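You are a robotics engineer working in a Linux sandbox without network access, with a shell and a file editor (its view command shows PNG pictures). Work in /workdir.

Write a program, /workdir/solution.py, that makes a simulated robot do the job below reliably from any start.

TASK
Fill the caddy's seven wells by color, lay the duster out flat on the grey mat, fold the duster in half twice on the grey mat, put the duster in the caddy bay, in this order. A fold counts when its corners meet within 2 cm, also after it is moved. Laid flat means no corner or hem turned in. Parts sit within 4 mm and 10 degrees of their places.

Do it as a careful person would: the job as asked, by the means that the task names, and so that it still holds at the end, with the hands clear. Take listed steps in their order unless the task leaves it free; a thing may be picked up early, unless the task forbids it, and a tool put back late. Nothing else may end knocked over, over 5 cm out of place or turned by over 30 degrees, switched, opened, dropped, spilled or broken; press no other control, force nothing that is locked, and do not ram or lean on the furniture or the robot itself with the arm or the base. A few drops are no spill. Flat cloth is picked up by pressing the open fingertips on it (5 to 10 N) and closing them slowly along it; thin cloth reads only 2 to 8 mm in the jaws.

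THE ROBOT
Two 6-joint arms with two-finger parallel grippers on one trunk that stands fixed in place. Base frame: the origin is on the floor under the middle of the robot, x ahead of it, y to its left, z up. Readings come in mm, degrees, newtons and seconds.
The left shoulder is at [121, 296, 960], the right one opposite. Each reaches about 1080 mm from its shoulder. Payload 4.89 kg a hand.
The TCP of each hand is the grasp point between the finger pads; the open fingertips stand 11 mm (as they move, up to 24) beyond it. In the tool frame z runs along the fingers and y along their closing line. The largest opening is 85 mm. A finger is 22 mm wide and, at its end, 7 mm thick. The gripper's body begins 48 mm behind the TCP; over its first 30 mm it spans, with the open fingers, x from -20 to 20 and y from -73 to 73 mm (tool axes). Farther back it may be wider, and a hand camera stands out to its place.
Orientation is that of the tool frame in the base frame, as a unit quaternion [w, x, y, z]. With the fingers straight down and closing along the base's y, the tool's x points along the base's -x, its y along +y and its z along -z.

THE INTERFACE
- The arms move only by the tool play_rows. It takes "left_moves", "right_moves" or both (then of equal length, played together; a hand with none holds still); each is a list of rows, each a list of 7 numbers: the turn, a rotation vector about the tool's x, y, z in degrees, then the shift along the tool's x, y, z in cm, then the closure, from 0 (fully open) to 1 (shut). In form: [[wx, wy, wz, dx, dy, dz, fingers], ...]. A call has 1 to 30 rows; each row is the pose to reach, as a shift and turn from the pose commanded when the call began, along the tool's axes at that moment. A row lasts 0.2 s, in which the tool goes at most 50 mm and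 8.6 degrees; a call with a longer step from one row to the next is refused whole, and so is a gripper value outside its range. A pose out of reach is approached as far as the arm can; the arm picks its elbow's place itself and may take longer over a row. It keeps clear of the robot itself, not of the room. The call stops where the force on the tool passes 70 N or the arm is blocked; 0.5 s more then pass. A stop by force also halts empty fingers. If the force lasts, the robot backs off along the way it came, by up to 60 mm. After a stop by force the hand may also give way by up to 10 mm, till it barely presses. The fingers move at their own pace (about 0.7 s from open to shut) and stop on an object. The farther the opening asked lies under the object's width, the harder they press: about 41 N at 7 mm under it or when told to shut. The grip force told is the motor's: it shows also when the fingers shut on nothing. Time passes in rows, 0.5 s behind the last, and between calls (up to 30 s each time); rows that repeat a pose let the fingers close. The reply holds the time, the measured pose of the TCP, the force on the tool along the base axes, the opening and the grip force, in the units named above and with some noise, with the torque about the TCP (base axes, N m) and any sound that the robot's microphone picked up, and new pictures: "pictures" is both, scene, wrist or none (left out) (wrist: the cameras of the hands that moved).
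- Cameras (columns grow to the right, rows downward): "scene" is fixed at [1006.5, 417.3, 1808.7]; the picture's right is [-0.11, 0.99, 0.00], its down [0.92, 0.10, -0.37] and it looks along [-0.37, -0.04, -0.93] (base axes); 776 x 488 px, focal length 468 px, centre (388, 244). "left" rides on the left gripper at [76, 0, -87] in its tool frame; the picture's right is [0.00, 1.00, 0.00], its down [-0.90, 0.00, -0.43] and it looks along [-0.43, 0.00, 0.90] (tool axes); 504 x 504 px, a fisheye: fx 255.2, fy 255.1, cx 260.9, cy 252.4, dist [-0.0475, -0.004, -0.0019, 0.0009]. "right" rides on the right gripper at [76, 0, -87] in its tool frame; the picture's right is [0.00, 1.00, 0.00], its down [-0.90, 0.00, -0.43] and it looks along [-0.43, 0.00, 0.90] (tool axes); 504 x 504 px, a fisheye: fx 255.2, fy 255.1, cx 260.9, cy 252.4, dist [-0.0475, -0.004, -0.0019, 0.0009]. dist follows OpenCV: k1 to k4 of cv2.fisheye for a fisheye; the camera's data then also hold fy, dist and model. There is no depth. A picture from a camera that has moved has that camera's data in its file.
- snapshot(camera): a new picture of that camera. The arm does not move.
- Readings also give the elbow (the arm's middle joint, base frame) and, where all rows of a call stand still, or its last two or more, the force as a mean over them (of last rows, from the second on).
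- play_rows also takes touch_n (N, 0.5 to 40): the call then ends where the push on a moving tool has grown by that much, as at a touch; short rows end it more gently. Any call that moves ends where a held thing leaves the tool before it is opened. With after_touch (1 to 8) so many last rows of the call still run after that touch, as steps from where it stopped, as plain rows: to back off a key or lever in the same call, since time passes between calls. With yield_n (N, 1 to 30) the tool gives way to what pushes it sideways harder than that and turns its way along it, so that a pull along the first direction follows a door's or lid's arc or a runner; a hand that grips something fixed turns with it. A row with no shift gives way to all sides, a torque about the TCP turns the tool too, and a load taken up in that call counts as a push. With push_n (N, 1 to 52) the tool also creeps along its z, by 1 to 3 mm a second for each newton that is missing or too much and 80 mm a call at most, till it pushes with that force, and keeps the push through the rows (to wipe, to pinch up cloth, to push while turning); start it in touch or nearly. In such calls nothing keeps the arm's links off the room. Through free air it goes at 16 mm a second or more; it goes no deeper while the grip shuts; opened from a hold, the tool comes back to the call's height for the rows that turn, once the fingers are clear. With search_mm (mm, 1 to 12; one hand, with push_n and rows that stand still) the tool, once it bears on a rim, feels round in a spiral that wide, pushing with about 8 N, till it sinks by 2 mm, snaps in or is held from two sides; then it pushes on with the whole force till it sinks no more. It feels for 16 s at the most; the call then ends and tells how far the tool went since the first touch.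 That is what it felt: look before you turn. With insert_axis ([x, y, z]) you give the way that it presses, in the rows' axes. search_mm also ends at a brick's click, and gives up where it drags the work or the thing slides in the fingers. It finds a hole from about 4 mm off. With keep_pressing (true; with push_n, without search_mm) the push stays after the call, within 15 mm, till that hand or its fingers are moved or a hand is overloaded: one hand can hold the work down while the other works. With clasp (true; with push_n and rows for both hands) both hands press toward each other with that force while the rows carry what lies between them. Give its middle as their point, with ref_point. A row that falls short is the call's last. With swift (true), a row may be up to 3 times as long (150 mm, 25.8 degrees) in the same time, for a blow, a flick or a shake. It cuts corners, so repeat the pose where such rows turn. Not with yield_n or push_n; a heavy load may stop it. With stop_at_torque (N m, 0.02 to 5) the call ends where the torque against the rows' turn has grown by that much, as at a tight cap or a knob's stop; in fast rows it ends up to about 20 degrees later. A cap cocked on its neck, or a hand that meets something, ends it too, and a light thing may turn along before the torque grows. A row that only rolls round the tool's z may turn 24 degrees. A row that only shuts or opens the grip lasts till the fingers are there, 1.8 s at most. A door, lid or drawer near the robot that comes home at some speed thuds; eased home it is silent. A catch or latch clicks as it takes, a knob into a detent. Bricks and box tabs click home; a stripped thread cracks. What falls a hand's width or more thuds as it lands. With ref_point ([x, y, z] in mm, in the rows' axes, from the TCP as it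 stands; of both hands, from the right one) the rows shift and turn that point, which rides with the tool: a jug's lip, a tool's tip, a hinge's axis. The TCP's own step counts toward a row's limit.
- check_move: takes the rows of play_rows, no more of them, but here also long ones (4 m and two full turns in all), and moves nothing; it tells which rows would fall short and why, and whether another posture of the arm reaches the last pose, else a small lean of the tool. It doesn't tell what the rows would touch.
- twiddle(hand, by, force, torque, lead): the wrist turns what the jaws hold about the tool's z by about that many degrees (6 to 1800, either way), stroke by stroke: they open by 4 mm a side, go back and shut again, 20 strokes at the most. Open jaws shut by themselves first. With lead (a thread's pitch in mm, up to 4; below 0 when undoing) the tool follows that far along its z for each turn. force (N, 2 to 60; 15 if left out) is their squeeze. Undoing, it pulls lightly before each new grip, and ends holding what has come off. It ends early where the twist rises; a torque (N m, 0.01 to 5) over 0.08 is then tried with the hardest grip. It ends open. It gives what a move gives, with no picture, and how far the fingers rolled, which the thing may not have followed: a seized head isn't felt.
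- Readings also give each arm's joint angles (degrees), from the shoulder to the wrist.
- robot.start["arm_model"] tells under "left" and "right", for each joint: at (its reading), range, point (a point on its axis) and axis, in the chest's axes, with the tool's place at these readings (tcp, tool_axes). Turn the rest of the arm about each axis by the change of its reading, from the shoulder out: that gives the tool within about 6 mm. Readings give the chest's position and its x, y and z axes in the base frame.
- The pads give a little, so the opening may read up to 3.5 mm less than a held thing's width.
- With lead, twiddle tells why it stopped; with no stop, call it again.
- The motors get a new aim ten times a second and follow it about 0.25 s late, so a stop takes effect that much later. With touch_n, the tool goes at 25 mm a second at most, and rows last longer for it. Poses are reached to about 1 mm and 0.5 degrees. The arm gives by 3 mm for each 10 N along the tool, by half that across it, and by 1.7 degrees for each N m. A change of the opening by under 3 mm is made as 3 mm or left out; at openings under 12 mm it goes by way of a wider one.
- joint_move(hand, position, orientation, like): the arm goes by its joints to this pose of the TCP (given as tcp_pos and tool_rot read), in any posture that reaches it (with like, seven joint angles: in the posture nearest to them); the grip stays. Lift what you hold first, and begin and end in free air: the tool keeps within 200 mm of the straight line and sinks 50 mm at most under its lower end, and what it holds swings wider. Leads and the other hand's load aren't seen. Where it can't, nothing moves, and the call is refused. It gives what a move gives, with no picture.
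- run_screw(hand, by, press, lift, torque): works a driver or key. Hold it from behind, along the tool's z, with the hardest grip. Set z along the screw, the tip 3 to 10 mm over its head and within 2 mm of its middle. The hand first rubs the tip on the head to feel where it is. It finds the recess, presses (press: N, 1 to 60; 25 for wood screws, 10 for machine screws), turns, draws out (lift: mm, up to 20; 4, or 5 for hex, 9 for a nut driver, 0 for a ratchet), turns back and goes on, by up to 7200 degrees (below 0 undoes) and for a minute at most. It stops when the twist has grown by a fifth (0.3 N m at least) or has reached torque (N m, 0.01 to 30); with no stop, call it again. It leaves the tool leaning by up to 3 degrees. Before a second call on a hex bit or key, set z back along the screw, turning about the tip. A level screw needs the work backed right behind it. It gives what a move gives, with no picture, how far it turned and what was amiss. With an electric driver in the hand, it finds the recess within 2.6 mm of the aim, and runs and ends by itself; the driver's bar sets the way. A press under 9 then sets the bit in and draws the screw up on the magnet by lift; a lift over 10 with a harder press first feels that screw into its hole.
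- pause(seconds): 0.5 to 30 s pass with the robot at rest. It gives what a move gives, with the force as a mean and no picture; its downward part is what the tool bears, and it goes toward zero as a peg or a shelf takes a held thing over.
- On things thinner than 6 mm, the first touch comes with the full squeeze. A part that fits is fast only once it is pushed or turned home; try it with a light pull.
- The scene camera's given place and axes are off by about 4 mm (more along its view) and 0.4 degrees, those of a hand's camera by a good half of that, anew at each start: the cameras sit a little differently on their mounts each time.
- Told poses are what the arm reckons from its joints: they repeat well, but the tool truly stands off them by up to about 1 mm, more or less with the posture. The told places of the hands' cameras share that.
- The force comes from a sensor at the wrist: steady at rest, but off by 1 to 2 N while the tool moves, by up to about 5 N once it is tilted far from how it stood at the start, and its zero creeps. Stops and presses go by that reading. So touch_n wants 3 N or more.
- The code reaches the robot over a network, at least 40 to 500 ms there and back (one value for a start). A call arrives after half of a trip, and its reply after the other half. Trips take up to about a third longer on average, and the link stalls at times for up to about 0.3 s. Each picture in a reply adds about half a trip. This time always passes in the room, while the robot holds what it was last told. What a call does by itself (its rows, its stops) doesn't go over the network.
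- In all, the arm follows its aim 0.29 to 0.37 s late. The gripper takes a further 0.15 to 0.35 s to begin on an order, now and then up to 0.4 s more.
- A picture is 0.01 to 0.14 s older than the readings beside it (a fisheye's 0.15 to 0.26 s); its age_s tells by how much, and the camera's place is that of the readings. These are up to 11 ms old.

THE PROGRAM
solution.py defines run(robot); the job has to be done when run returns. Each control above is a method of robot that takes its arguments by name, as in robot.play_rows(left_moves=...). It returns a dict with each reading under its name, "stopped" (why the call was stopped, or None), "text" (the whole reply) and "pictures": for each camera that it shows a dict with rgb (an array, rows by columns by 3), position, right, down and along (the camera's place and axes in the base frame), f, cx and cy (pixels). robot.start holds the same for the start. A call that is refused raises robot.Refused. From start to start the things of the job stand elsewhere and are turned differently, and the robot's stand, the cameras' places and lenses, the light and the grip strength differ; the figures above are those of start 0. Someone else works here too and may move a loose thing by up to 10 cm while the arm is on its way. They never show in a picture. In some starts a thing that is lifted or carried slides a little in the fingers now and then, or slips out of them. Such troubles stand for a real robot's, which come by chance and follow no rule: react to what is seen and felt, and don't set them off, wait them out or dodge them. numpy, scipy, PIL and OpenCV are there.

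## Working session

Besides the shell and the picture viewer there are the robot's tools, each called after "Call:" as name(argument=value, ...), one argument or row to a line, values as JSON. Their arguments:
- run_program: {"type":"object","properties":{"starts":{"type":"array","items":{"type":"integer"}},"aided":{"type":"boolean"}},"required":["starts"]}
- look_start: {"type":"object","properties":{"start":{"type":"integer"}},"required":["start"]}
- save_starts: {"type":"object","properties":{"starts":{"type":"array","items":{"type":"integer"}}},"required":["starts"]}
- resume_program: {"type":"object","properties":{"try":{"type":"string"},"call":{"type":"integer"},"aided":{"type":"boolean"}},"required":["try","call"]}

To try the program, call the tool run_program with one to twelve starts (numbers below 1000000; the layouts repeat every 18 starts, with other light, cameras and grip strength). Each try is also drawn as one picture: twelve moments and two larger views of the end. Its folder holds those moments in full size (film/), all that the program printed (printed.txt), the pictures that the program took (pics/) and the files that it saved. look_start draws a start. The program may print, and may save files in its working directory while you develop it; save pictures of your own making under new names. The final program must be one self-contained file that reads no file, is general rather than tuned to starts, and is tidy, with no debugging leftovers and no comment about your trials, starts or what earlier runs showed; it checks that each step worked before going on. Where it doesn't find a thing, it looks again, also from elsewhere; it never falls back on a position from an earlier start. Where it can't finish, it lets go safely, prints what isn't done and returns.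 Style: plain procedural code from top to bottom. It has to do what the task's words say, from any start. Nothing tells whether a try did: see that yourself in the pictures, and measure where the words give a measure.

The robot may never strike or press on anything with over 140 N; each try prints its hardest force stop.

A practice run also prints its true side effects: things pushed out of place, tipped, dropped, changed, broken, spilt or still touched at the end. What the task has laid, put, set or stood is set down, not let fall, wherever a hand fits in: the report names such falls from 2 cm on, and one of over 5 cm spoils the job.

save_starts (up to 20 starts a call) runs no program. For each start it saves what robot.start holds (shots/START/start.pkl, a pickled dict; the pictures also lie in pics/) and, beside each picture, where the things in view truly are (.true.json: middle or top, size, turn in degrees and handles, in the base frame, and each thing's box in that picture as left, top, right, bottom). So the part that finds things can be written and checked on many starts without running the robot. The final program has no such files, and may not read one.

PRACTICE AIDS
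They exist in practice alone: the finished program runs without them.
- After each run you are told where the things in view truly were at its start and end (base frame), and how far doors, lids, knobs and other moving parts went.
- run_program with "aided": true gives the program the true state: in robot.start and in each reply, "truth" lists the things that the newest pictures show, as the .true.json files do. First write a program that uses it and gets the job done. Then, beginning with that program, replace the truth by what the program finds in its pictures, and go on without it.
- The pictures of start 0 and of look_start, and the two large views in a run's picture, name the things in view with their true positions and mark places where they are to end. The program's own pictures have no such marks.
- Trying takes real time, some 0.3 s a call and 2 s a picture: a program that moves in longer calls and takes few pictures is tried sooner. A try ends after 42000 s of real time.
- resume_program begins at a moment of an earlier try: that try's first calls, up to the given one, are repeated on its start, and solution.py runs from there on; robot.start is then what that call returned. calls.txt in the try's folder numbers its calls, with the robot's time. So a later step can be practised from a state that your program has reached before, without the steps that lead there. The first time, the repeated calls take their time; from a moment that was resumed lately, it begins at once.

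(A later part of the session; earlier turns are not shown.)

```bash
cd /workdir/dev; sed -n 400,770p cloth.py
```

```text
        let_go([hand], 45.0)


def lay_frame():
    """The bearing from the left hand to the right at which both reach well, and the place for the flat duster."""
    return (-80.0, np.array([14.0, -30.0])) if S['oblique'] else (0.0, np.array([0.0, -42.0]))


def plan_lay(grips, side, span, reach, height):
    """Tracks that hang the duster between the hands, stretch it to `span` and lay it down on the mat to one side,
    with the hands ending `reach` beyond the mat's middle; and the way that it is drawn."""
    yaw, centre = lay_frame()
    ahead = heading(yaw + 90.0 * side)
    end = centre + reach * ahead
    route = swung(grips, height, end - (height - 20.0) * ahead, yaw)
    stops = (height - 20.0, height), (height - 45.0, height - 50.0), (80.0, 80.0), (10.0, 25.0), (0.0, 12.0)
    route += [(end - back * ahead, z, route[-1][2], span) for back, z in stops]
    return all(room_to_pinch(xy) for xy, _ in grips.values()) and plan_ways(bar_ways(grips, route)), ahead


def hang_and_lay(tracks, held, opening):
    """Pinches two corners, hangs the duster taut between them and lays it down; tells whether it is still held."""
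    if not (pinch_corners(tracks, held, opening) and follow(tracks, 1, 6)):
        return False
    together(({hand: reaching(hand, *track[6])[:2] for hand, track in tracks.items()}, 8), touch_n=6.0)
    log('  taut', dist(fingertips('left'), fingertips('right')).round(), width('left'), width('right')) #DBG
    return has_cloth(HANDS) and follow(tracks, 7)


def open_out(ring):
    """Opens a bunched duster. Hung from any point, its lowest one is a corner; hung from that, the opposite corner is lowest.
    Stretched between those two, it falls into a triangle, whose short sides are hems."""
    ahead, toward = heading(-15.0), heading(-15.0) / 100.0
    for _ in range(3):
        drag_by_corner(tip_grips(ring, toward), np.array([255.0, -130.0]), ahead, [(360.0, 250.0), (380.0, 425.0), (365.0, 370.0)])
        ring, toward = survey(), -ahead / 10.0
        log('# rope', round(np.ptp(ring @ ahead))) #DBG
        if np.ptp(ring @ ahead) > 335.0:
            break
    for ends in itertools.product(tip_grips(ring, -ahead / 10.0)[:4], tip_grips(ring, ahead / 10.0)[:4]):
        held, grips = ({hand: end[k] for hand, end in zip(HANDS, ends)} for k in (0, 1))
        tracks, _ = plan_lay(grips, -1, 375.0, 85.0, 240.0)
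        if tracks:
            log('# stretch') #DBG
            hang_and_lay(tracks, held, 45.0)
            let_go(HANDS, 45.0)
            break
    ring = survey()
    lay_by_hem(ring, likely_corners(ring))


def lay_hem_down(tracks, ahead):
    """Lets the held hem go, tips it forward and irons it out at both corners."""
    ends, S['ironed'] = {hand: fingertips(hand)[:2] for hand in HANDS}, ahead
    together(({hand: (pose(hand)[0] + at(18.0 * ahead, -5.0), None, 40.0) for hand in HANDS}, 5),
             (shifted(HANDS, at(28.0 * ahead, -5.0)), 3), (shifted(HANDS, at(28.0 * ahead, 35.0)), 2))
    rotation = {hand: reaching(hand, at(ends[hand] + 20.0 * ahead, MAT_TOP), tracks[hand][-1][1])[1] for hand in HANDS}
    for back in (55.0, 25.0):
        iron({hand: (ends[hand] - back * ahead, ahead, rotation[hand]) for hand in HANDS})
    rise_clear(HANDS)
    for hand in HANDS:
        park(hand, 35.0 * (S['oblique'] and hand == 'left'))


def hem_flaw(ring, a, b):
    """How unlike one whole hem the outline is between two corners. A short one must have a notch, where a pleat ends."""
    chord, hem = ring[b[1]] - ring[a[1]], stretch(ring, a[1], b[1])
    slack, aside = SIDE - np.linalg.norm(chord), cross(hem - hem[0], unit(chord))
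    hull = cv2.convexHull(np.float32([*hem, hem.mean(0) + 200.0 * heading(bearing(chord) + 90.0)]))
    notch = max(cv2.pointPolygonTest(hull, tuple(point), True) for point in hem[::3])
    return a[0] + b[0] + max(slack / np.interp(notch, [4.0, 9.0], [20.0, 100.0]), -slack / 4.0 - 2.0) + aside.max() / 20.0 + 9.0 * (slack > 175.0)


def hem_grip(corner, along, other):
    """Place and closing direction of a pinch across the hem that leaves a corner by `along`; at a narrow corner it is farther along."""
    inward = heading(bearing(along) + 90.0 * np.sign(cross(along, other)))
    narrow = np.clip((other @ along - 0.35) / 0.35, 0.0, 1.0)
    return corner + (16.0 + 30.0 * narrow) * along + (30.0 - 9.0 * narrow) * inward, bearing(inward)


def lay_by_hem(ring, corners, worst=14.0):
    """Hangs the duster from the two likeliest ends of a hem and lays it on the mat; False if no such hem is in reach.
    Where it can be, it is flipped: drawn over itself, so that the held hem comes to lie on top and can be ironed out."""
    hems = [(hem_flaw(ring, a, b), a, b) for a, b in itertools.permutations(corners, 2)]
    unflipped = 2.5 if share(ring) < 0.75 else worst
    choices = [(flaw + unflipped * (not flipped), a, b, flipped) for flaw, a, b in hems if flaw < worst for flipped in (True, False)]
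    for _, a, b, flipped in sorted(choices, key=lambda choice: choice[0]):
        order = 1 if (ring[b[1]] - ring[a[1]]) @ heading(lay_frame()[0]) > 0.0 else -1
        ends = dict(zip(HANDS, [(ring[a[1]], a[2], a[3]), (ring[b[1]], b[3], b[2])][::order]))
        tracks, ahead = plan_lay({hand: hem_grip(*end) for hand, end in ends.items()}, order if flipped else -order, SIDE - 36.0, SIDE / 2 - 55.0, 290.0)
        if tracks:
            log('lay', round(_, 1), ring[a[1]].round(), ring[b[1]].round(), ahead.round(), flipped) #DBG
            if hang_and_lay(tracks, {hand: (corner, unit(along + other)) for hand, (corner, along, other) in ends.items()}, 40.0) and flipped:
                lay_hem_down(tracks, ahead)
            else:
                let_go(HANDS, 45.0)
            return True
    return False


def unfold(ring):
    """Hangs a folded duster from one end of its top layer, which lets the other layers fall away."""
    end = 1.0 if share(ring) > 0.4 else -1.0
    if share(ring) < 0.6:
        lay_by_hem(ring, [(0.0, k, *hems) for _, k, *hems in likely_corners(ring) if end * (ring[k, 1] - ring[:, 1].mean()) > 0.0])


def on_mat(ring):
    return bool((abs(ring) < MAT_HALF + 3.0).all())


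def corner_lack(ring):
    """The corners that an outline's sides make, and how far it stays from each."""
    quad = four_corners(ring)
    return quad, np.array([dist(ring, corner).min() for corner in quad])


def lies_flat(ring, slack):
    if share(ring) < 0.88:
        return False
    quad, lack = corner_lack(ring)
    sides = side_lengths(ring)
    dent = max(cv2.pointPolygonTest(np.float32(quad), tuple(point), True) for point in ring[::5])
    log('flat?', round(share(ring), 3), sides.round(), np.round(lack, 1), round(dent, 1)) #DBG
    return share(ring) > 0.985 - slack / 250.0 and max(SIDE - 5.0 - sides.min(), lack.max(), dent) < slack and on_mat(ring)


def lay_flat():
    """Drags, hangs and irons the duster till it lies flat on the mat; tells its outline. Each pinch leaves a mark in the cloth,
    which is allowed for. The longer it gets no flatter, the more freely the corners are chosen."""
    chance, widest, stalls, slack = np.random.default_rng(int(S['now']['clock'])), 0.0, 0, 10.0
    S['ironed'] = np.zeros(2)
    for _ in range(V.get('tries', 14)):
        ring = survey()
        if lies_flat(ring, slack):
            ring = measured(ring, MAT_TOP + 2.0)
            if ring is not None and plan_fold(crease_line(ring)):
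                return ring
            ring = survey()
        slack = min(slack + 2.5 * (share(ring) > 0.92), 20.0)
        stalls = 0 if share(ring) > widest + 0.03 else stalls + 1
        widest = max(widest, share(ring))
        corners = [(flaw + min(stalls, 2) * chance.random(), *rest) for flaw, *rest in likely_corners(ring)]
        if cv2.pointPolygonTest(np.float32(ring), tuple(on_caddy(BAY)), True) > 20.0:
            lift_from_bay(ring)
        elif ring[:, 0].mean() > MAT_HALF[0]:
            drag_onto_mat(ring)
        elif share(ring) < (0.7 if stalls % 4 == 3 else 0.33) or not lay_by_hem(ring, corners, 14.0 if share(ring) > 0.42 else 7.0):
            open_out(ring)
            widest = 0.0
    raise Trouble('the duster does not lie flat')


# ---------------------------------------------------------------- the first fold

def midline(ring, yaw):
    """The middles of the two opposite sides of an outline that lie along `yaw`, in that order."""
    quad = four_corners(ring)
    middles = (quad + np.roll(quad, -1, 0)) / 2
    k = np.argmin(middles @ heading(yaw))
    return middles[k], middles[k - 2]


def measured(ring, z):
    """The duster's outline after a close look along its midline; None where that doesn't agree with `ring`.
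    Along the line of sight the place of `ring` is the truer one."""
    near, far = midline(ring, 90.0)
    close = duster_outline(view_over((near + far) / 2, bearing(far - near), 1100.0), z)
    if close is None or abs(share(close) - share(ring)) > 0.08:
        return None
    off = ((near + far) - np.sum(midline(close, 90.0), 0)) / 2
    log('close', round(share(close), 3), side_lengths(close).round(1), four_corners(close).round().astype(int).tolist(), 'off', off.round(1)) #DBG
    return close + (off @ unit(far - near)) * unit(far - near) if np.linalg.norm(off) < 12.0 else None


def crease_line(ring):
    """The ends of the cloth's own midline. Ironing leaves a low ridge, so the ironed half looks narrower than it is."""
    near, far = midline(ring, 90.0)
    across = heading(bearing(far - near) - 90.0)
    slack = SIDE - 1.0 - 2.0 * np.mean([dist(end, (near + far) / 2) for end in midline(ring, bearing(across))])
    return np.array([near, far]) + np.clip(slack / 2, 0.0, 5.0) * round(S['ironed'] @ across) * across


def plan_fold(line):
    """Tracks that lift the duster by this line, trail its halves to the right and lay it down with one end over the bench's edge."""
    along, end = unit(line[1] - line[0]), np.array([188.0 if S['oblique'] else 110.0, EDGE - OVERHANG + dist(*line) / 2])
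    stops = (265.0, 30.0, 124.0), (150.0, 30.0, 106.0), (105.0, 0.0, 93.0), (20.0, 0.0, 22.0), (0.0, 0.0, 12.0)
    for inside, far in itertools.product((25.0, 40.0, 55.0), sorted(HANDS, key=lambda hand: hand != S['lead'])):
        grips = {hand: (line[1] - inside * along if hand == far else line[0] + inside * along, bearing(along) + 90.0) for hand in HANDS}
        route = swung(grips, 165.0, end + [-270.0, 30.0], -90.0 if far == 'left' else 90.0)
        route += [(end + [-back, inward], z, *route[-1][2:]) for back, inward, z in stops]
        tracks = plan_ways(bar_ways(grips, route))
        if tracks:
            log('  plan', inside, far) #DBG
            return tracks
    return None


def fold_once(ring):
    """Doubles the flat duster by hanging it from its midline."""
    line = crease_line(ring)
    log('fold 1', *line, 'mid', *midline(ring, 90.0), 'ironed', S['ironed'].round(1)); dbg_cloth('flat') #DBG
    tracks = plan_fold(line)
    for hand in HANDS:
        park(hand)
    if hover(tracks, 43.0):
        press({hand: (track[0][0], reaching(hand, *track[0])[1]) for hand, track in tracks.items()}, 43.0)
        if gather(HANDS):
            follow(tracks, 1)
        let_go(HANDS)


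def lies_folded(ring, long_side, slack):
    """Whether an outline is that of the duster folded with its layers on one another: a layer that is off sticks out."""
    if abs(share(ring) * 2.0 * SIDE / long_side - 1.0) > 0.2:
        return False
    quad, lack = corner_lack(ring)
    excess = np.sort(side_lengths(ring)) - [SIDE / 2, SIDE / 2, long_side, long_side]
    dent = max(abs(cv2.pointPolygonTest(np.float32(quad), tuple(point), True)) for point in ring[::5])
    log('folded?', round(share(ring), 3), excess.round(1), lack.round(1), round(dent, 1)); dbg_save(long_side, ring) #DBG
    return max(excess.max() - 4.0, -excess.min() - 8.0, lack.max(), dent + 2.0) < slack


# ---------------------------------------------------------------- the second fold

def face_rot(hand, tilt=45.0):
    """Fingers slanting down toward the bench, one above the other; wrist and camera keep away from the other hand."""
    return turn([1.0, 0.0, 0.0], tilt) @ tool_rot(0.0 if hand == 'left' else 180.0, 7.0)


def jaw_pose(tip, R, opening=0.0):
    """TCP, rotation and opening with the end of the lower finger's pad at `tip`."""
    return np.asarray(tip, float) + opening / 2 * np.sign(R[1, 1]) * R[:, 1] - finger_length(opening) * R[:, 2], R, opening


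def face_leg(xs, ys, z, tilt):
    """A leg that brings the shut fingertips of both hands to these places, slanting as much more as the reach asks for."""
    stops = {}
    for hand, x, y in zip(HANDS, xs, np.broadcast_to(ys, 2)):
        slants = [jaw_pose([x, y, MAT_TOP + z], face_rot(hand, slant)) for slant in np.arange(tilt, 61.0, 3.0)]
        stops[hand] = next((stop for stop in slants if margin(hand, *stop[:2]) > 6.0), slants[-1])
    return stops, 1


def edge_poses(xs, out, z, opening):
    """Poses with the lower fingertips at these places along the bench's edge, so far out from it and so high over it."""
    return {hand: jaw_pose([x, EDGE - out, TABLE + z], face_rot(hand), opening) for hand, x in zip(HANDS, xs)}


def take_overhang(xs):
    """Brings a finger of each hand up under the cloth that juts over the bench's edge and closes the other one on it."""
    stop = lambda *place: edge_poses(xs, *place)
    together((stop(40.0, -36.0, 85.0), 2))
    for out in (2.8, 5.5):
        together((stop(out, -36.0, 85.0), 4), ({}, 1))
        if together((stop(out, -12.0, 85.0), 8), touch_n=6.0):
            together((stop(out, 5.0, 85.0), 3), ({}, 1), *[(stop(3.5, 5.0, w), 1) for w in np.linspace(76.0, 0.0, 10)], ({}, 3))
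            log('# faces', [width(hand) for hand in HANDS], out) #DBG
            return all(1.2 < width(hand) < 5.5 for hand in HANDS)
    together((stop(40.0, -36.0, 85.0), 2), (stop(40.0, 20.0, 85.0), 2))
    return False


def slip_out():
    """Lifts the upper fingers off the cloth and draws the lower ones out from under it."""
    held = {hand: (fingertips(hand), pose(hand)[1]) for hand in HANDS}
    stop = lambda back, up: {hand: jaw_pose(tip + [0.0, -back, up], R, 16.0) for hand, (tip, R) in held.items()}
    together((stop(0.0, 0.0), 3), ({}, 2), (stop(24.0, 3.0), 5), (stop(50.0, 80.0), 2))


def trailing_corner(hand, x):
    """The near corner, on this hand's side, of the cloth that trails from the hands."""
    pic, outward = snap(hand), heading(180.0 if hand == 'left' else 0.0)
    end = hem_at(pic, np.array([x, -193.0]), heading(-90.0), 45.0)
    side = hem_at(pic, end + 15.0 * outward + [0.0, 18.0], outward, 35.0)
    return np.array([side[0], hem_at(pic, np.array([side[0], end[1]]) - 14.0 * outward, heading(-90.0), 15.0)[1]])


def fold_again(ring):
    """Takes the doubled duster by its jutting end, wipes it over the bench's edge onto the mat and brings that end back onto the other."""
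    band = ring[abs(ring[:, 1] - EDGE - 8.0) < 8.0]
    if len(band) < 20 or abs(np.ptp(band[:, 0]) - SIDE / 2) > 25.0:
        return
    sides = np.array([band[:, 0].min(), band[:, 0].max()])
    xs = sides + [16.0, -16.0]
    overhangs = 1.25 * (EDGE - np.array([ring[abs(ring[:, 0] - x) < 10.0, 1].min() for x in xs]))
    log('# over', overhangs.round()) #DBG
    park(S['lead'])
    if not (abs(overhangs - 17.0).max() < 12.0 and arrive(edge_poses(xs, 40.0, 70.0, 85.0))):
        return
    if take_overhang(xs):
        dbg_cloth('gripped', 'left') #DBG
        aside = min(0.0, MAT_HALF[0] - 18.0 - sides[1])
        way = [(EDGE - 30.0, 290.0, 15.0), (EDGE - 42.0, 290.0, 15.0), (EDGE - 38.0, 170.0, 15.0), (EDGE - 38.0, 170.0, 15.0), (-180.0, 100.0, 15.0), (-50.0, 100.0, 21.0), (32.0, 108.0, 27.0)]
        together(face_leg(xs, EDGE - 5.0, 40.0, 45.0), *[face_leg(xs + aside, *stop) for stop in way], ({}, 2), speed=140.0)
        together(face_leg(xs + aside, -108.0, 80.0, 15.0), ({}, 3), speed=100.0)
        corners = np.array([trailing_corner(hand, x) for hand, x in zip(HANDS, xs + aside)])
        log('  trailing', corners.round(1).tolist()); dbg_cloth('back') #DBG
        xs, ys = xs + np.mean(corners[:, 0] - sides) - 5.0, corners[:, 1] + 22.0 - V['bias']
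        together(face_leg(xs, ys + 15.0, 25.0, 40.0), face_leg(xs, ys, 11.0, 45.0), ({}, 2), speed=80.0)
        dbg_cloth('laid', 'left') #DBG
    slip_out()


# ---------------------------------------------------------------- stowing


def scoop(hand, fold, outward, R, flap):
    """Holds the folded duster down with one fingertip, `flap` from its fold, while the other slides on the mat and turns the fold
    up against it. Tells whether the fingers hold all four layers."""
    def stop(opening, z):
        Q = turn(np.cross(UP, at(outward, 0.0)), np.degrees(4.0 / (max(opening, 12.0) + 7.0))) @ R
        return tip_pose(at(fold - flap * outward, z), Q, opening) + opening / 2 * np.sign(Q[:2, 1] @ outward) * Q[:, 1], Q, opening

    span, push = flap + 17.0, 17.0
    travel(hand, *stop(span, MAT_TOP + 70.0))
    expected, fold = fold, hem_at(look(hand), fold, outward)
    log('# fold seen', round((fold - expected) @ outward, 1), flap) #DBG
    if dist(fold, expected) > 10.0:
        return False
    move(hand, stop(span, MAT_TOP + 26.0), (*stop(span, MAT_TOP + 9.0), 3))
    move(hand, (None, None, None, 8), push_n=push)
    z = pose(hand)[0][2] - stop(span, 0.0)[0][2]
    move(hand, *[stop(opening, z) for opening in np.arange(span - 3.5, 11.0, -3.5)], stop(0.0, z), (None, None, None, 4), push_n=push)
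    w0 = width(hand) #DBG
    move(hand, (pose(hand)[0] + 9.0 * UP, None, None, 2), (None, None, None, 2))
    log('  scooped %s>%s' % (w0, width(hand))); dbg_cloth('scooped', hand) #DBG
    S['flap'] = flap + 3.5 * np.sign(4.0 - width(hand))
    return 2.2 < width(hand) < 7.0


def stow(ring):
    """Takes the folded duster by the middle of its last fold and draws it over the wall into the bay."""
    hand, (loose, fold) = S['lead'], midline(ring, 90.0)
    closing, yaw = bearing(fold - loose), (S['caddy'][1] + 45.0) % 90.0 - 45.0
    outward = heading(closing)
    pin = fold - PIN * outward
    lift = (0.0, 0.0), (-5.0, 45.0), (20.0, 120.0), (50.0, 165.0)
    lay = (-300.0, 160.0), (-170.0, 96.0), (-10.0, 96.0), (46.0, 50.0), (58.0, 22.0), (56.0, 12.0)
    way = [(at(pin - back * outward, MAT_TOP + z), closing) for back, z in lift]
    way += [(at(on_caddy(BAY) + step * heading(yaw), WELL_FLOOR + z), yaw) for step, z in lay]
    tracks = plan_ways({hand: way}) if room_to_pinch(fold) else None
    log('stow', bool(tracks)); dbg_cloth('packet') #DBG
    if tracks:
        if scoop(hand, fold, outward, reaching(hand, *tracks[hand][0])[1], S['flap']):
            follow(tracks, 1, 4, speed=100.0)
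            dbg_cloth('hanging', hand) #DBG
            follow(tracks, 4, speed=100.0)
            dbg_cloth('down', hand) #DBG
        let_go([hand], 24.0 if has_cloth([hand]) and over_caddy(fingertips(hand)[:2]) else PIN + 10.0)


def smooth(ring, toward, floor):
    """Irons the folded duster from its middle toward its loose corners."""
    hand, quad = S['lead'], four_corners(ring)
    corner = quad[np.argmax(quad @ heading(toward))]
    outward = unit(corner - quad.mean(0))
    held = corner - 108.0 * outward
    tracks = plan_ways({hand: [(at(held + along * outward, floor), bearing(outward)) for along in (7.0, 40.0)]})
    if tracks and hover(tracks, 14.0):
        iron({hand: (held, outward, max((reaching(hand, *stop) for stop in tracks[hand]), key=lambda found: found[2])[1])}, 75.0, floor)
        rise_clear([hand])


def in_bay():
    """The duster's outline if it lies inside the bay, else None."""
    ring = duster_outline(view_over(on_caddy(BAY), 90.0, 965.0), WELL_FLOOR + 6.0)
    if ring is not None: log('# bay', side_lengths(ring).round(), ((ring - on_caddy(BAY)) @ axes(S['caddy'][1]).T).min(0), ((ring - on_caddy(BAY)) @ axes(S['caddy'][1]).T).max(0)) #DBG
    return ring if ring is not None and abs((ring - on_caddy(BAY)) @ axes(S['caddy'][1]).T).max() < BAY_HALF + 10.0 else None
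```

```bash
cd /workdir/dev; cat bench.py dbg.py e16.py main.py; cat ed1.py st.py t26.py
```

```text
# ---------------------------------------------------------------- the job

def shift_scene_camera(shift):
    scene = placed(S['robot'].start['pictures']['scene'])
    S['lens_shift']['scene'] += np.array([scene[k] for k in ('right', 'down', 'along')]) @ shift


def find_bench():
    """Sets the bench's frame on the mat, finds the caddy roughly and chooses the hand that leads."""
    scene = placed(S['robot'].start['pictures']['scene'])
    centre, yaw, scale, fitting = find_mat(scene)
    if fitting < 0.4:
        scene = snap('scene')
        centre, yaw, scale, fitting = find_mat(scene)
    if fitting < 0.3:
        raise Trouble('the mat is not to be seen')
    shift_scene_camera((scene['position'] - at(centre, MAT_TOP)) * (1.0 / scale - 1.0))
    S.update(origin=at(centre, 0.0), bench=turn(UP, -yaw))
    S['caddy'] = find_caddy(placed(S['robot'].start['pictures']['scene']), (0.0, 50.0), (750.0, 330.0))[1:]
    S['oblique'] = dist(shoulder('right'), (0.0, 0.0)) > 1000.0
    S['lead'] = 'left' if S['oblique'] else 'right'


def feel_edge(hand, y):
    """Where a light touch finds the bench's edge, which is expected at `y`."""
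    R, start = tool_rot(90.0), np.array([150.0, y - 22.0, TABLE - 9.0 + finger_length(0.0)])
    travel(hand, start + 110.0 * UP, R, 0.0)
    move(hand, (start + [0.0, -12.0, 15.0],), (start + [0.0, -12.0, 0.0],), (start, None, None, 2))
    touched = not move(hand, (start + [0.0, 24.0, 0.0], None, None, 22), touch_n=4.0)
    felt = fingertips(hand)[1] + 11.0
    log('felt', touched, round(felt - EDGE, 1), round(y - EDGE, 1), force(hand).round(1)) #DBG
    move(hand, (start, None, None, 2), (start + 150.0 * UP,))
    return felt if touched else y


def true_bench(hand):
    """Moves the bench's frame, and the scene camera's place with it, to where the hand sees the mat and feels the bench's edge."""
    centre, _, _, fitting = fit_mat(without_hand(look_from(hand, np.array([0.0, -40.0]), 1100.0, 0.0)), np.zeros(2), 0.0)
    x, y = centre * (fitting > 0.35)
    shift = np.array([x, feel_edge(hand, EDGE + y) - EDGE, 0.0])
    shift_scene_camera(shift)
    S.update(origin=S['origin'] + shift @ S['bench'], caddy=(S['caddy'][0] - shift[:2], S['caddy'][1]))
    dbg_bench() #DBG



import time
T0=time.time()
def log(*a):
    with open('log.txt','a') as f: print('%4d'%S['now'].get('clock',0),*a,file=f)
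def tr(name):
    return [x for x in S['now'].get('truth') or [] if x['name'] in name]
def dbg_part(xy,R):
    T=[to_bench(x['centre'])[:2] for x in tr(('paint pot','wax stick'))]
    if T:
        d=xy-min(T,key=lambda t:dist(t,xy)); log('  seen-true along,left',(axes(bearing(R[:,2]))@d).round(1))
def dbg_parts():
    if 'truth' not in S['now']: return
    S['now'].update(truth=S['robot'].snapshot(camera='scene').get('truth'))
    log('  parts',[(int(x['size'][0]),to_bench(x['centre']).round().astype(int).tolist(),x['tilt']) for x in tr(('paint pot','wax stick'))])
DROP=set()
def dbg_drop(hand,k):
    if k not in DROP: return False
    DROP.discard(k); p,R=pose(hand)
    move(hand,(p,turn(at(heading(bearing(R[:,2])+30+S['now']['clock']*37%120),0),-34 if k<3 else -20)@R)); move(hand,(None,None,width(hand)+8,1),(None,None,None,4)); move(hand,(p,R,0.0)); return True
np.set_printoptions(precision=2,suppress=True,linewidth=170,legacy='1.25')
def dbg_cloth(tag,cam=None):
    if 'truth' not in S['now']: return
    if cam: note(S['robot'].snapshot(camera=cam))
    d=tr(('duster',))
    if not d: return log(tag,'unseen')
    d=d[0]; C=np.array([to_bench(c) for c in d['own_corners']]); C[:,2]-=722
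    G=np.linalg.norm(C[:,None]-C,axis=2); pairs=min(max(G[0,1],G[2,3]),max(G[0,3],G[1,2]))
    log('TRUE',tag,' '.join('(%d,%d,%d)'%tuple(c.round()) for c in C),'top',d['top_z']-722,'open',d['lies_open'],'pairs %d all %d'%(pairs,G.max()),'w',width('left'),width('right'))
MATS=[{'top': [582.0, 547.0, 722.0], 'yaw': -45.0}, {'top': [798.0, 25.0, 722.0], 'yaw': -90.0}, {'top': [582.0, 547.0, 722.0], 'yaw': -45.0}, {'top': [798.0, 25.0, 722.0], 'yaw': -90.0}, {'top': [582.0, 547.0, 722.0], 'yaw': -45.0}, {'top': [582.0, 547.0, 722.0], 'yaw': -45.0}, {'top': [798.0, -25.0, 722.0], 'yaw': -90.0}, {'top': [798.0, -25.0, 722.0], 'yaw': -90.0}, {'top': [582.0, 547.0, 722.0], 'yaw': -45.0}, {'top': [798.0, -125.0, 722.0], 'yaw': -90.0}, {'top': [798.0, 25.0, 722.0], 'yaw': -90.0}, {'top': [582.0, 547.0, 722.0], 'yaw': -45.0}, {'top': [798.0, -25.0, 722.0], 'yaw': -90.0}, {'top': [582.0, 547.0, 722.0], 'yaw': -45.0}, {'top': [798.0, -25.0, 722.0], 'yaw': -90.0}, {'top': [798.0, -25.0, 722.0], 'yaw': -90.0}, {'top': [798.0, 25.0, 722.0], 'yaw': -90.0}, {'top': [582.0, 547.0, 722.0], 'yaw': -45.0}]
def dbg_begin(robot,start=None):
    begin(robot)
    for h in HANDS: S['opening'][h]=width(h) if width(h)>8 else 0.0
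    m=MATS[start%18] if start is not None else [x for x in note(robot.snapshot(camera='scene'))['truth'] if x['name']=='grey mat'][0]
    S['origin']=at(m['top'],0); S['bench']=turn(UP,-m['yaw'])
    S['oblique']=dist(shoulder('right'),(0,0))>1000.
    S['lead']='left' if S['oblique'] else 'right'
    S['caddy']=np.array([508.,42.]),0.
V={}
def dbg_diff(tag,cam):
    note(S['robot'].snapshot(camera=cam)); d=tr(('duster',))
    if not d: return log(tag,'unseen')
    C=np.array([to_bench(c) for c in d[0]['own_corners']])
    log(tag,'span01 %d span32 %d'%(dist(C[0],C[1]),dist(C[3],C[2])),(C[3]-C[0]).round(),(C[2]-C[1]).round(),'w',width('left'),width('right'))
def dbg_bench():
    if 'truth' not in S['now']: return
    m=[x for x in S['robot'].start['truth'] if x['name']=='grey mat'][0]
    log('# bench',to_bench(m['top'])[:2].round(1),round(wrap(m['yaw']+np.degrees(np.arctan2(S['bench'][1,0],S['bench'][0,0]))),2))
SAVED=[]
def dbg_save(tag,ring):
    import pickle
    d=tr(('duster',))
    SAVED.append((S['now']['clock'],tag,ring,np.array([to_bench(c) for c in d[0]['own_corners']]) if d else None,S['origin'],S['bench'],dict(S['lens_shift'])))
    pickle.dump(SAVED,open('rings.pkl','wb'))


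def run(robot):
    begin(robot)
    k=int(robot.start['pictures']['scene']['rgb'].sum())%2
    V.update(tries=7,bias=11.5); globals()['PIN']=[25.,28.][k]
    log('WELLS'); log('# bias',PIN)
    try:
        find_bench()
        park('left' if S['lead'] == 'right' else 'right')
        other='left' if S['lead'] == 'right' else 'right'
        move(other,(None,None,0.0,5)); true_up(other,look(other))
        true_up(S['lead'], look_from(S['lead'], S['caddy'][0], 1000.0, 0.0))
        true_bench(S['lead'])
        fold_once(lay_flat())
        ring=survey()
        if abs(share(ring)-.5)>.08: raise Trouble('nostrip')
        ring=measured(ring,MAT_TOP+3.)
        if ring is None: raise Trouble('nostrip2')
        lies_folded(ring,SIDE,13.)
        fold_again(ring)
        for _ in range(3):
            ring=survey()
            if share(ring)>.33: raise Trouble('nopacket')
            ring=measured(ring,MAT_TOP+6.)
            if ring is None: raise Trouble('nopacket2')
            if not lies_folded(ring,SIDE/2,25.): raise Trouble('badpacket')
            sight_caddy(S['lead'])
            stow(ring)
            if over_caddy(fingertips(S['lead'])[:2]):
                ring=in_bay(); dbg_cloth('stowed')
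                if ring is not None: lies_folded(ring,SIDE/2,13.)
                break
    except Trouble as t: log('TROUBLE',t)
    log('END',time.time()-T0)


# ---------------------------------------------------------------- the job

def find_bench():
    """Sets the bench's frame on the mat, finds the caddy roughly and chooses the hands."""
    centre, yaw, _ = find_mat(placed(S['robot'].start['pictures']['scene']))
    S.update(origin=at(centre, 0.0), bench=turn(UP, -yaw))
    S['caddy'] = find_caddy(placed(S['robot'].start['pictures']['scene']), (0.0, 50.0), (750.0, 330.0))[1:]
    S['oblique'] = dist(shoulder('right'), (0.0, 0.0)) > 1000.0
    S['lead'] = 'left' if S['oblique'] else 'right'


def true_bench(hand):
    """Moves the bench's frame to where the hand's camera sees the mat, and the scene camera's place along with it."""
    centre, _, fitting = fit_mat(without_hand(look_from(hand, np.array([0.0, -40.0]), 1100.0, 0.0)), np.zeros(2), 0.0)
    log('true_bench', centre, round(_, 2), round(fitting, 2)) #DBG
    if fitting > 0.35:
        scene = placed(S['robot'].start['pictures']['scene'])
        S['lens_shift']['scene'] = np.array([scene[k] for k in ('right', 'down', 'along')]) @ at(centre, 0.0)
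        S.update(origin=S['origin'] + at(centre, 0.0) @ S['bench'], caddy=(S['caddy'][0] - centre, S['caddy'][1]))


def put_duster_away(hand):
    """Lays the duster flat, folds it twice and stows it; where a step doesn't come out right, begins again."""
    for slack in (14.0, 16.0, 18.0, 18.0, 18.0)[:V.get('rounds', 3)]:
        fold_once(lay_flat())
        ring = survey()
        if not (lies_folded(ring, SIDE, slack - 1.0) and on_mat(ring)):
            if abs(share(ring) - 0.52) < 0.08:
                lay_by_hem(ring, [corner for corner in likely_corners(ring) if ring[corner[1], 1] > ring[:, 1].mean()])
            continue
        fold_again(ring)
        ring = survey()
        for _ in range(3):
            if not lies_folded(ring, SIDE / 2, slack + 1.0):
                break
            sight_caddy(hand)
            stow(ring)
            ring = in_bay()
            dbg_cloth('stowed') #DBG
            if ring is not None and lies_folded(ring, SIDE / 2, slack + 4.0):
                return
            ring = survey()
    raise Trouble('the duster is not folded and in the bay')


def run(robot):
    begin(robot)
    try:
        find_bench()
        hand = min(HANDS, key=lambda h: dist(shoulder(h), S['caddy'][0]))
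        park('left' if hand == 'right' else 'right')
        fill_wells(hand)
        log('WELLS'); dbg_parts() #DBG
        true_bench(hand)
        put_duster_away(hand)
    except Trouble as trouble:
        print('Not done:', trouble)
        log('TROUBLE', trouble) #DBG
    log('END', time.time() - T0) #DBG
import re
s=open('cloth.py').read()
def rep(a,b,n=1):
    global s
    assert s.count(a)>=1,a
    s=s.replace(a,b) if n==0 else s.replace(a,b,n)
def repfun(name,new):
    global s
    m=re.search(r'^def %s\(.*?(?=^\n\n(?:def |# ---)|\Z)'%name,s,re.S|re.M)
    assert m,name
    s=s[:m.start()]+new.strip('\n')+'\n'+s[m.end():]
# st.py RUN [starts]: one line per start
import sys,glob,re,numpy as np
run=sys.argv[1]
fs=sorted(glob.glob('/workdir/runs/%s_start*/log.txt'%run),key=lambda f:int(re.search(r'start(\d+)',f)[1]))
for f in fs:
    s=re.search(r'start(\d+)',f)[1]
    if len(sys.argv)>2 and s not in sys.argv[2:]: continue
    L=open(f).read().split('WELLS')[-1].split('\n'); out=[]
    for l in L:
        w=l.split()
        if len(w)<2: continue
        if w[1]=='TRUE' and w[2] in('survey','stowed','packet') and 'open' in l:
            o=float(re.search(r'open ([\d.]+)',l)[1]); p,a=re.search(r'pairs (\d+) all (\d+)',l).groups()
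            t='%s%d'%({'survey':'','stowed':'B','packet':'P'}[w[2]],round(o*100))+('/a'+a if int(a)<80 else '/p'+p if int(p)<70 and o<.6 else '')
            if not out or out[-1]!=t: out.append(t)
        elif w[1]=='drag': out.append('d')
        elif w[1]=='lay': out.append('L'+w[2]+('' if w[-1]=='True' else 'n'))
        elif w[1]=='flat?':
            v=re.findall(r'\[([^\]]*)\]',l); out[-1]+='(%d)'%max(map(float,v[1].split()))
        elif w[1]=='fold': out.append('F')
        elif w[1]=='overhang': out.append('R%d'%float(w[2]))
        elif w[1]=='taken': out.append('t'+'|'.join(x for x in w[-2:] if float(x)<20))
        elif w[1]=='scooped': out.append('s'+w[2])
        elif w[1] in('LOST','TROUBLE','SHORT'): out.append(w[1])
        elif w[1].startswith('#'): out.append(' '.join(w[1:]))
    print(s,'D' if int(s)%18 in(0,2,4,5,8,11,13,17) else 'H',' '.join(out)[:int(__import__('os').environ.get('W',330))])
# fold-2 decomposition
import sys,glob,re,numpy as np
np.set_printoptions(precision=0,suppress=True,legacy='1.25')
def C(l): return np.array([[int(v) for v in m] for m in re.findall(r'\((-?\d+),(-?\d+),(-?\d+)\)',l)],float)
for run in sys.argv[1:]:
  for f in sorted(glob.glob('/workdir/runs/%s_start*/log.txt'%run)):
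    s=re.search(r'start(\d+)',f)[1]; out=''; top=None; bias=''
    for l in open(f):
        if '# bias' in l: bias=l.split()[-1]
        if '# over' in l: out+='\n%s b%s over %s'%(s,bias,l.split('over')[1].strip()); top=None; n=0
        if 'TRUE gripped' in l and '(' in l: c=C(l); out+=' far %d'%np.sort(c[:,1])[2:].mean()
        if 'trailing' in l: tr=np.array(eval(l.split('trailing')[1]))
        if 'TRUE back' in l and '(' in l:
            c=C(l); top=np.argsort(-c[:,2])[:2]; bot=np.argsort(-c[:,2])[2:]; out+=' est %+d'%(tr[0,1]-c[bot,1].mean())
        if 'TRUE survey' in l and top is not None and n==0:
            n=1; c=C(l); d=c[top].mean(0)-c[bot].mean(0)
            out+=' | t0 %+.0f lat %+.0f pairs %s %s a%s'%(-d[1],d[0],abs(c[top[0]]-c[top[1]])[:2],abs(c[bot[0]]-c[bot[1]])[:2],l.split('all ')[1].split()[0])
        if '# fold seen' in l: out+=' seen'+l.split('seen')[1].strip()
        if '  scooped' in l and top is not None: out+=' | s'+l.split()[2]
        if 'TRUE stowed' in l and top is not None and '(' in l:
            c=C(l); d=c[top].mean(0)-c[bot].mean(0); out+=' t %+.0f lat %+.0f a%s'%(-d[0],-d[1],l.split('all ')[1].split()[0])
    print(out,end='')
print()
```

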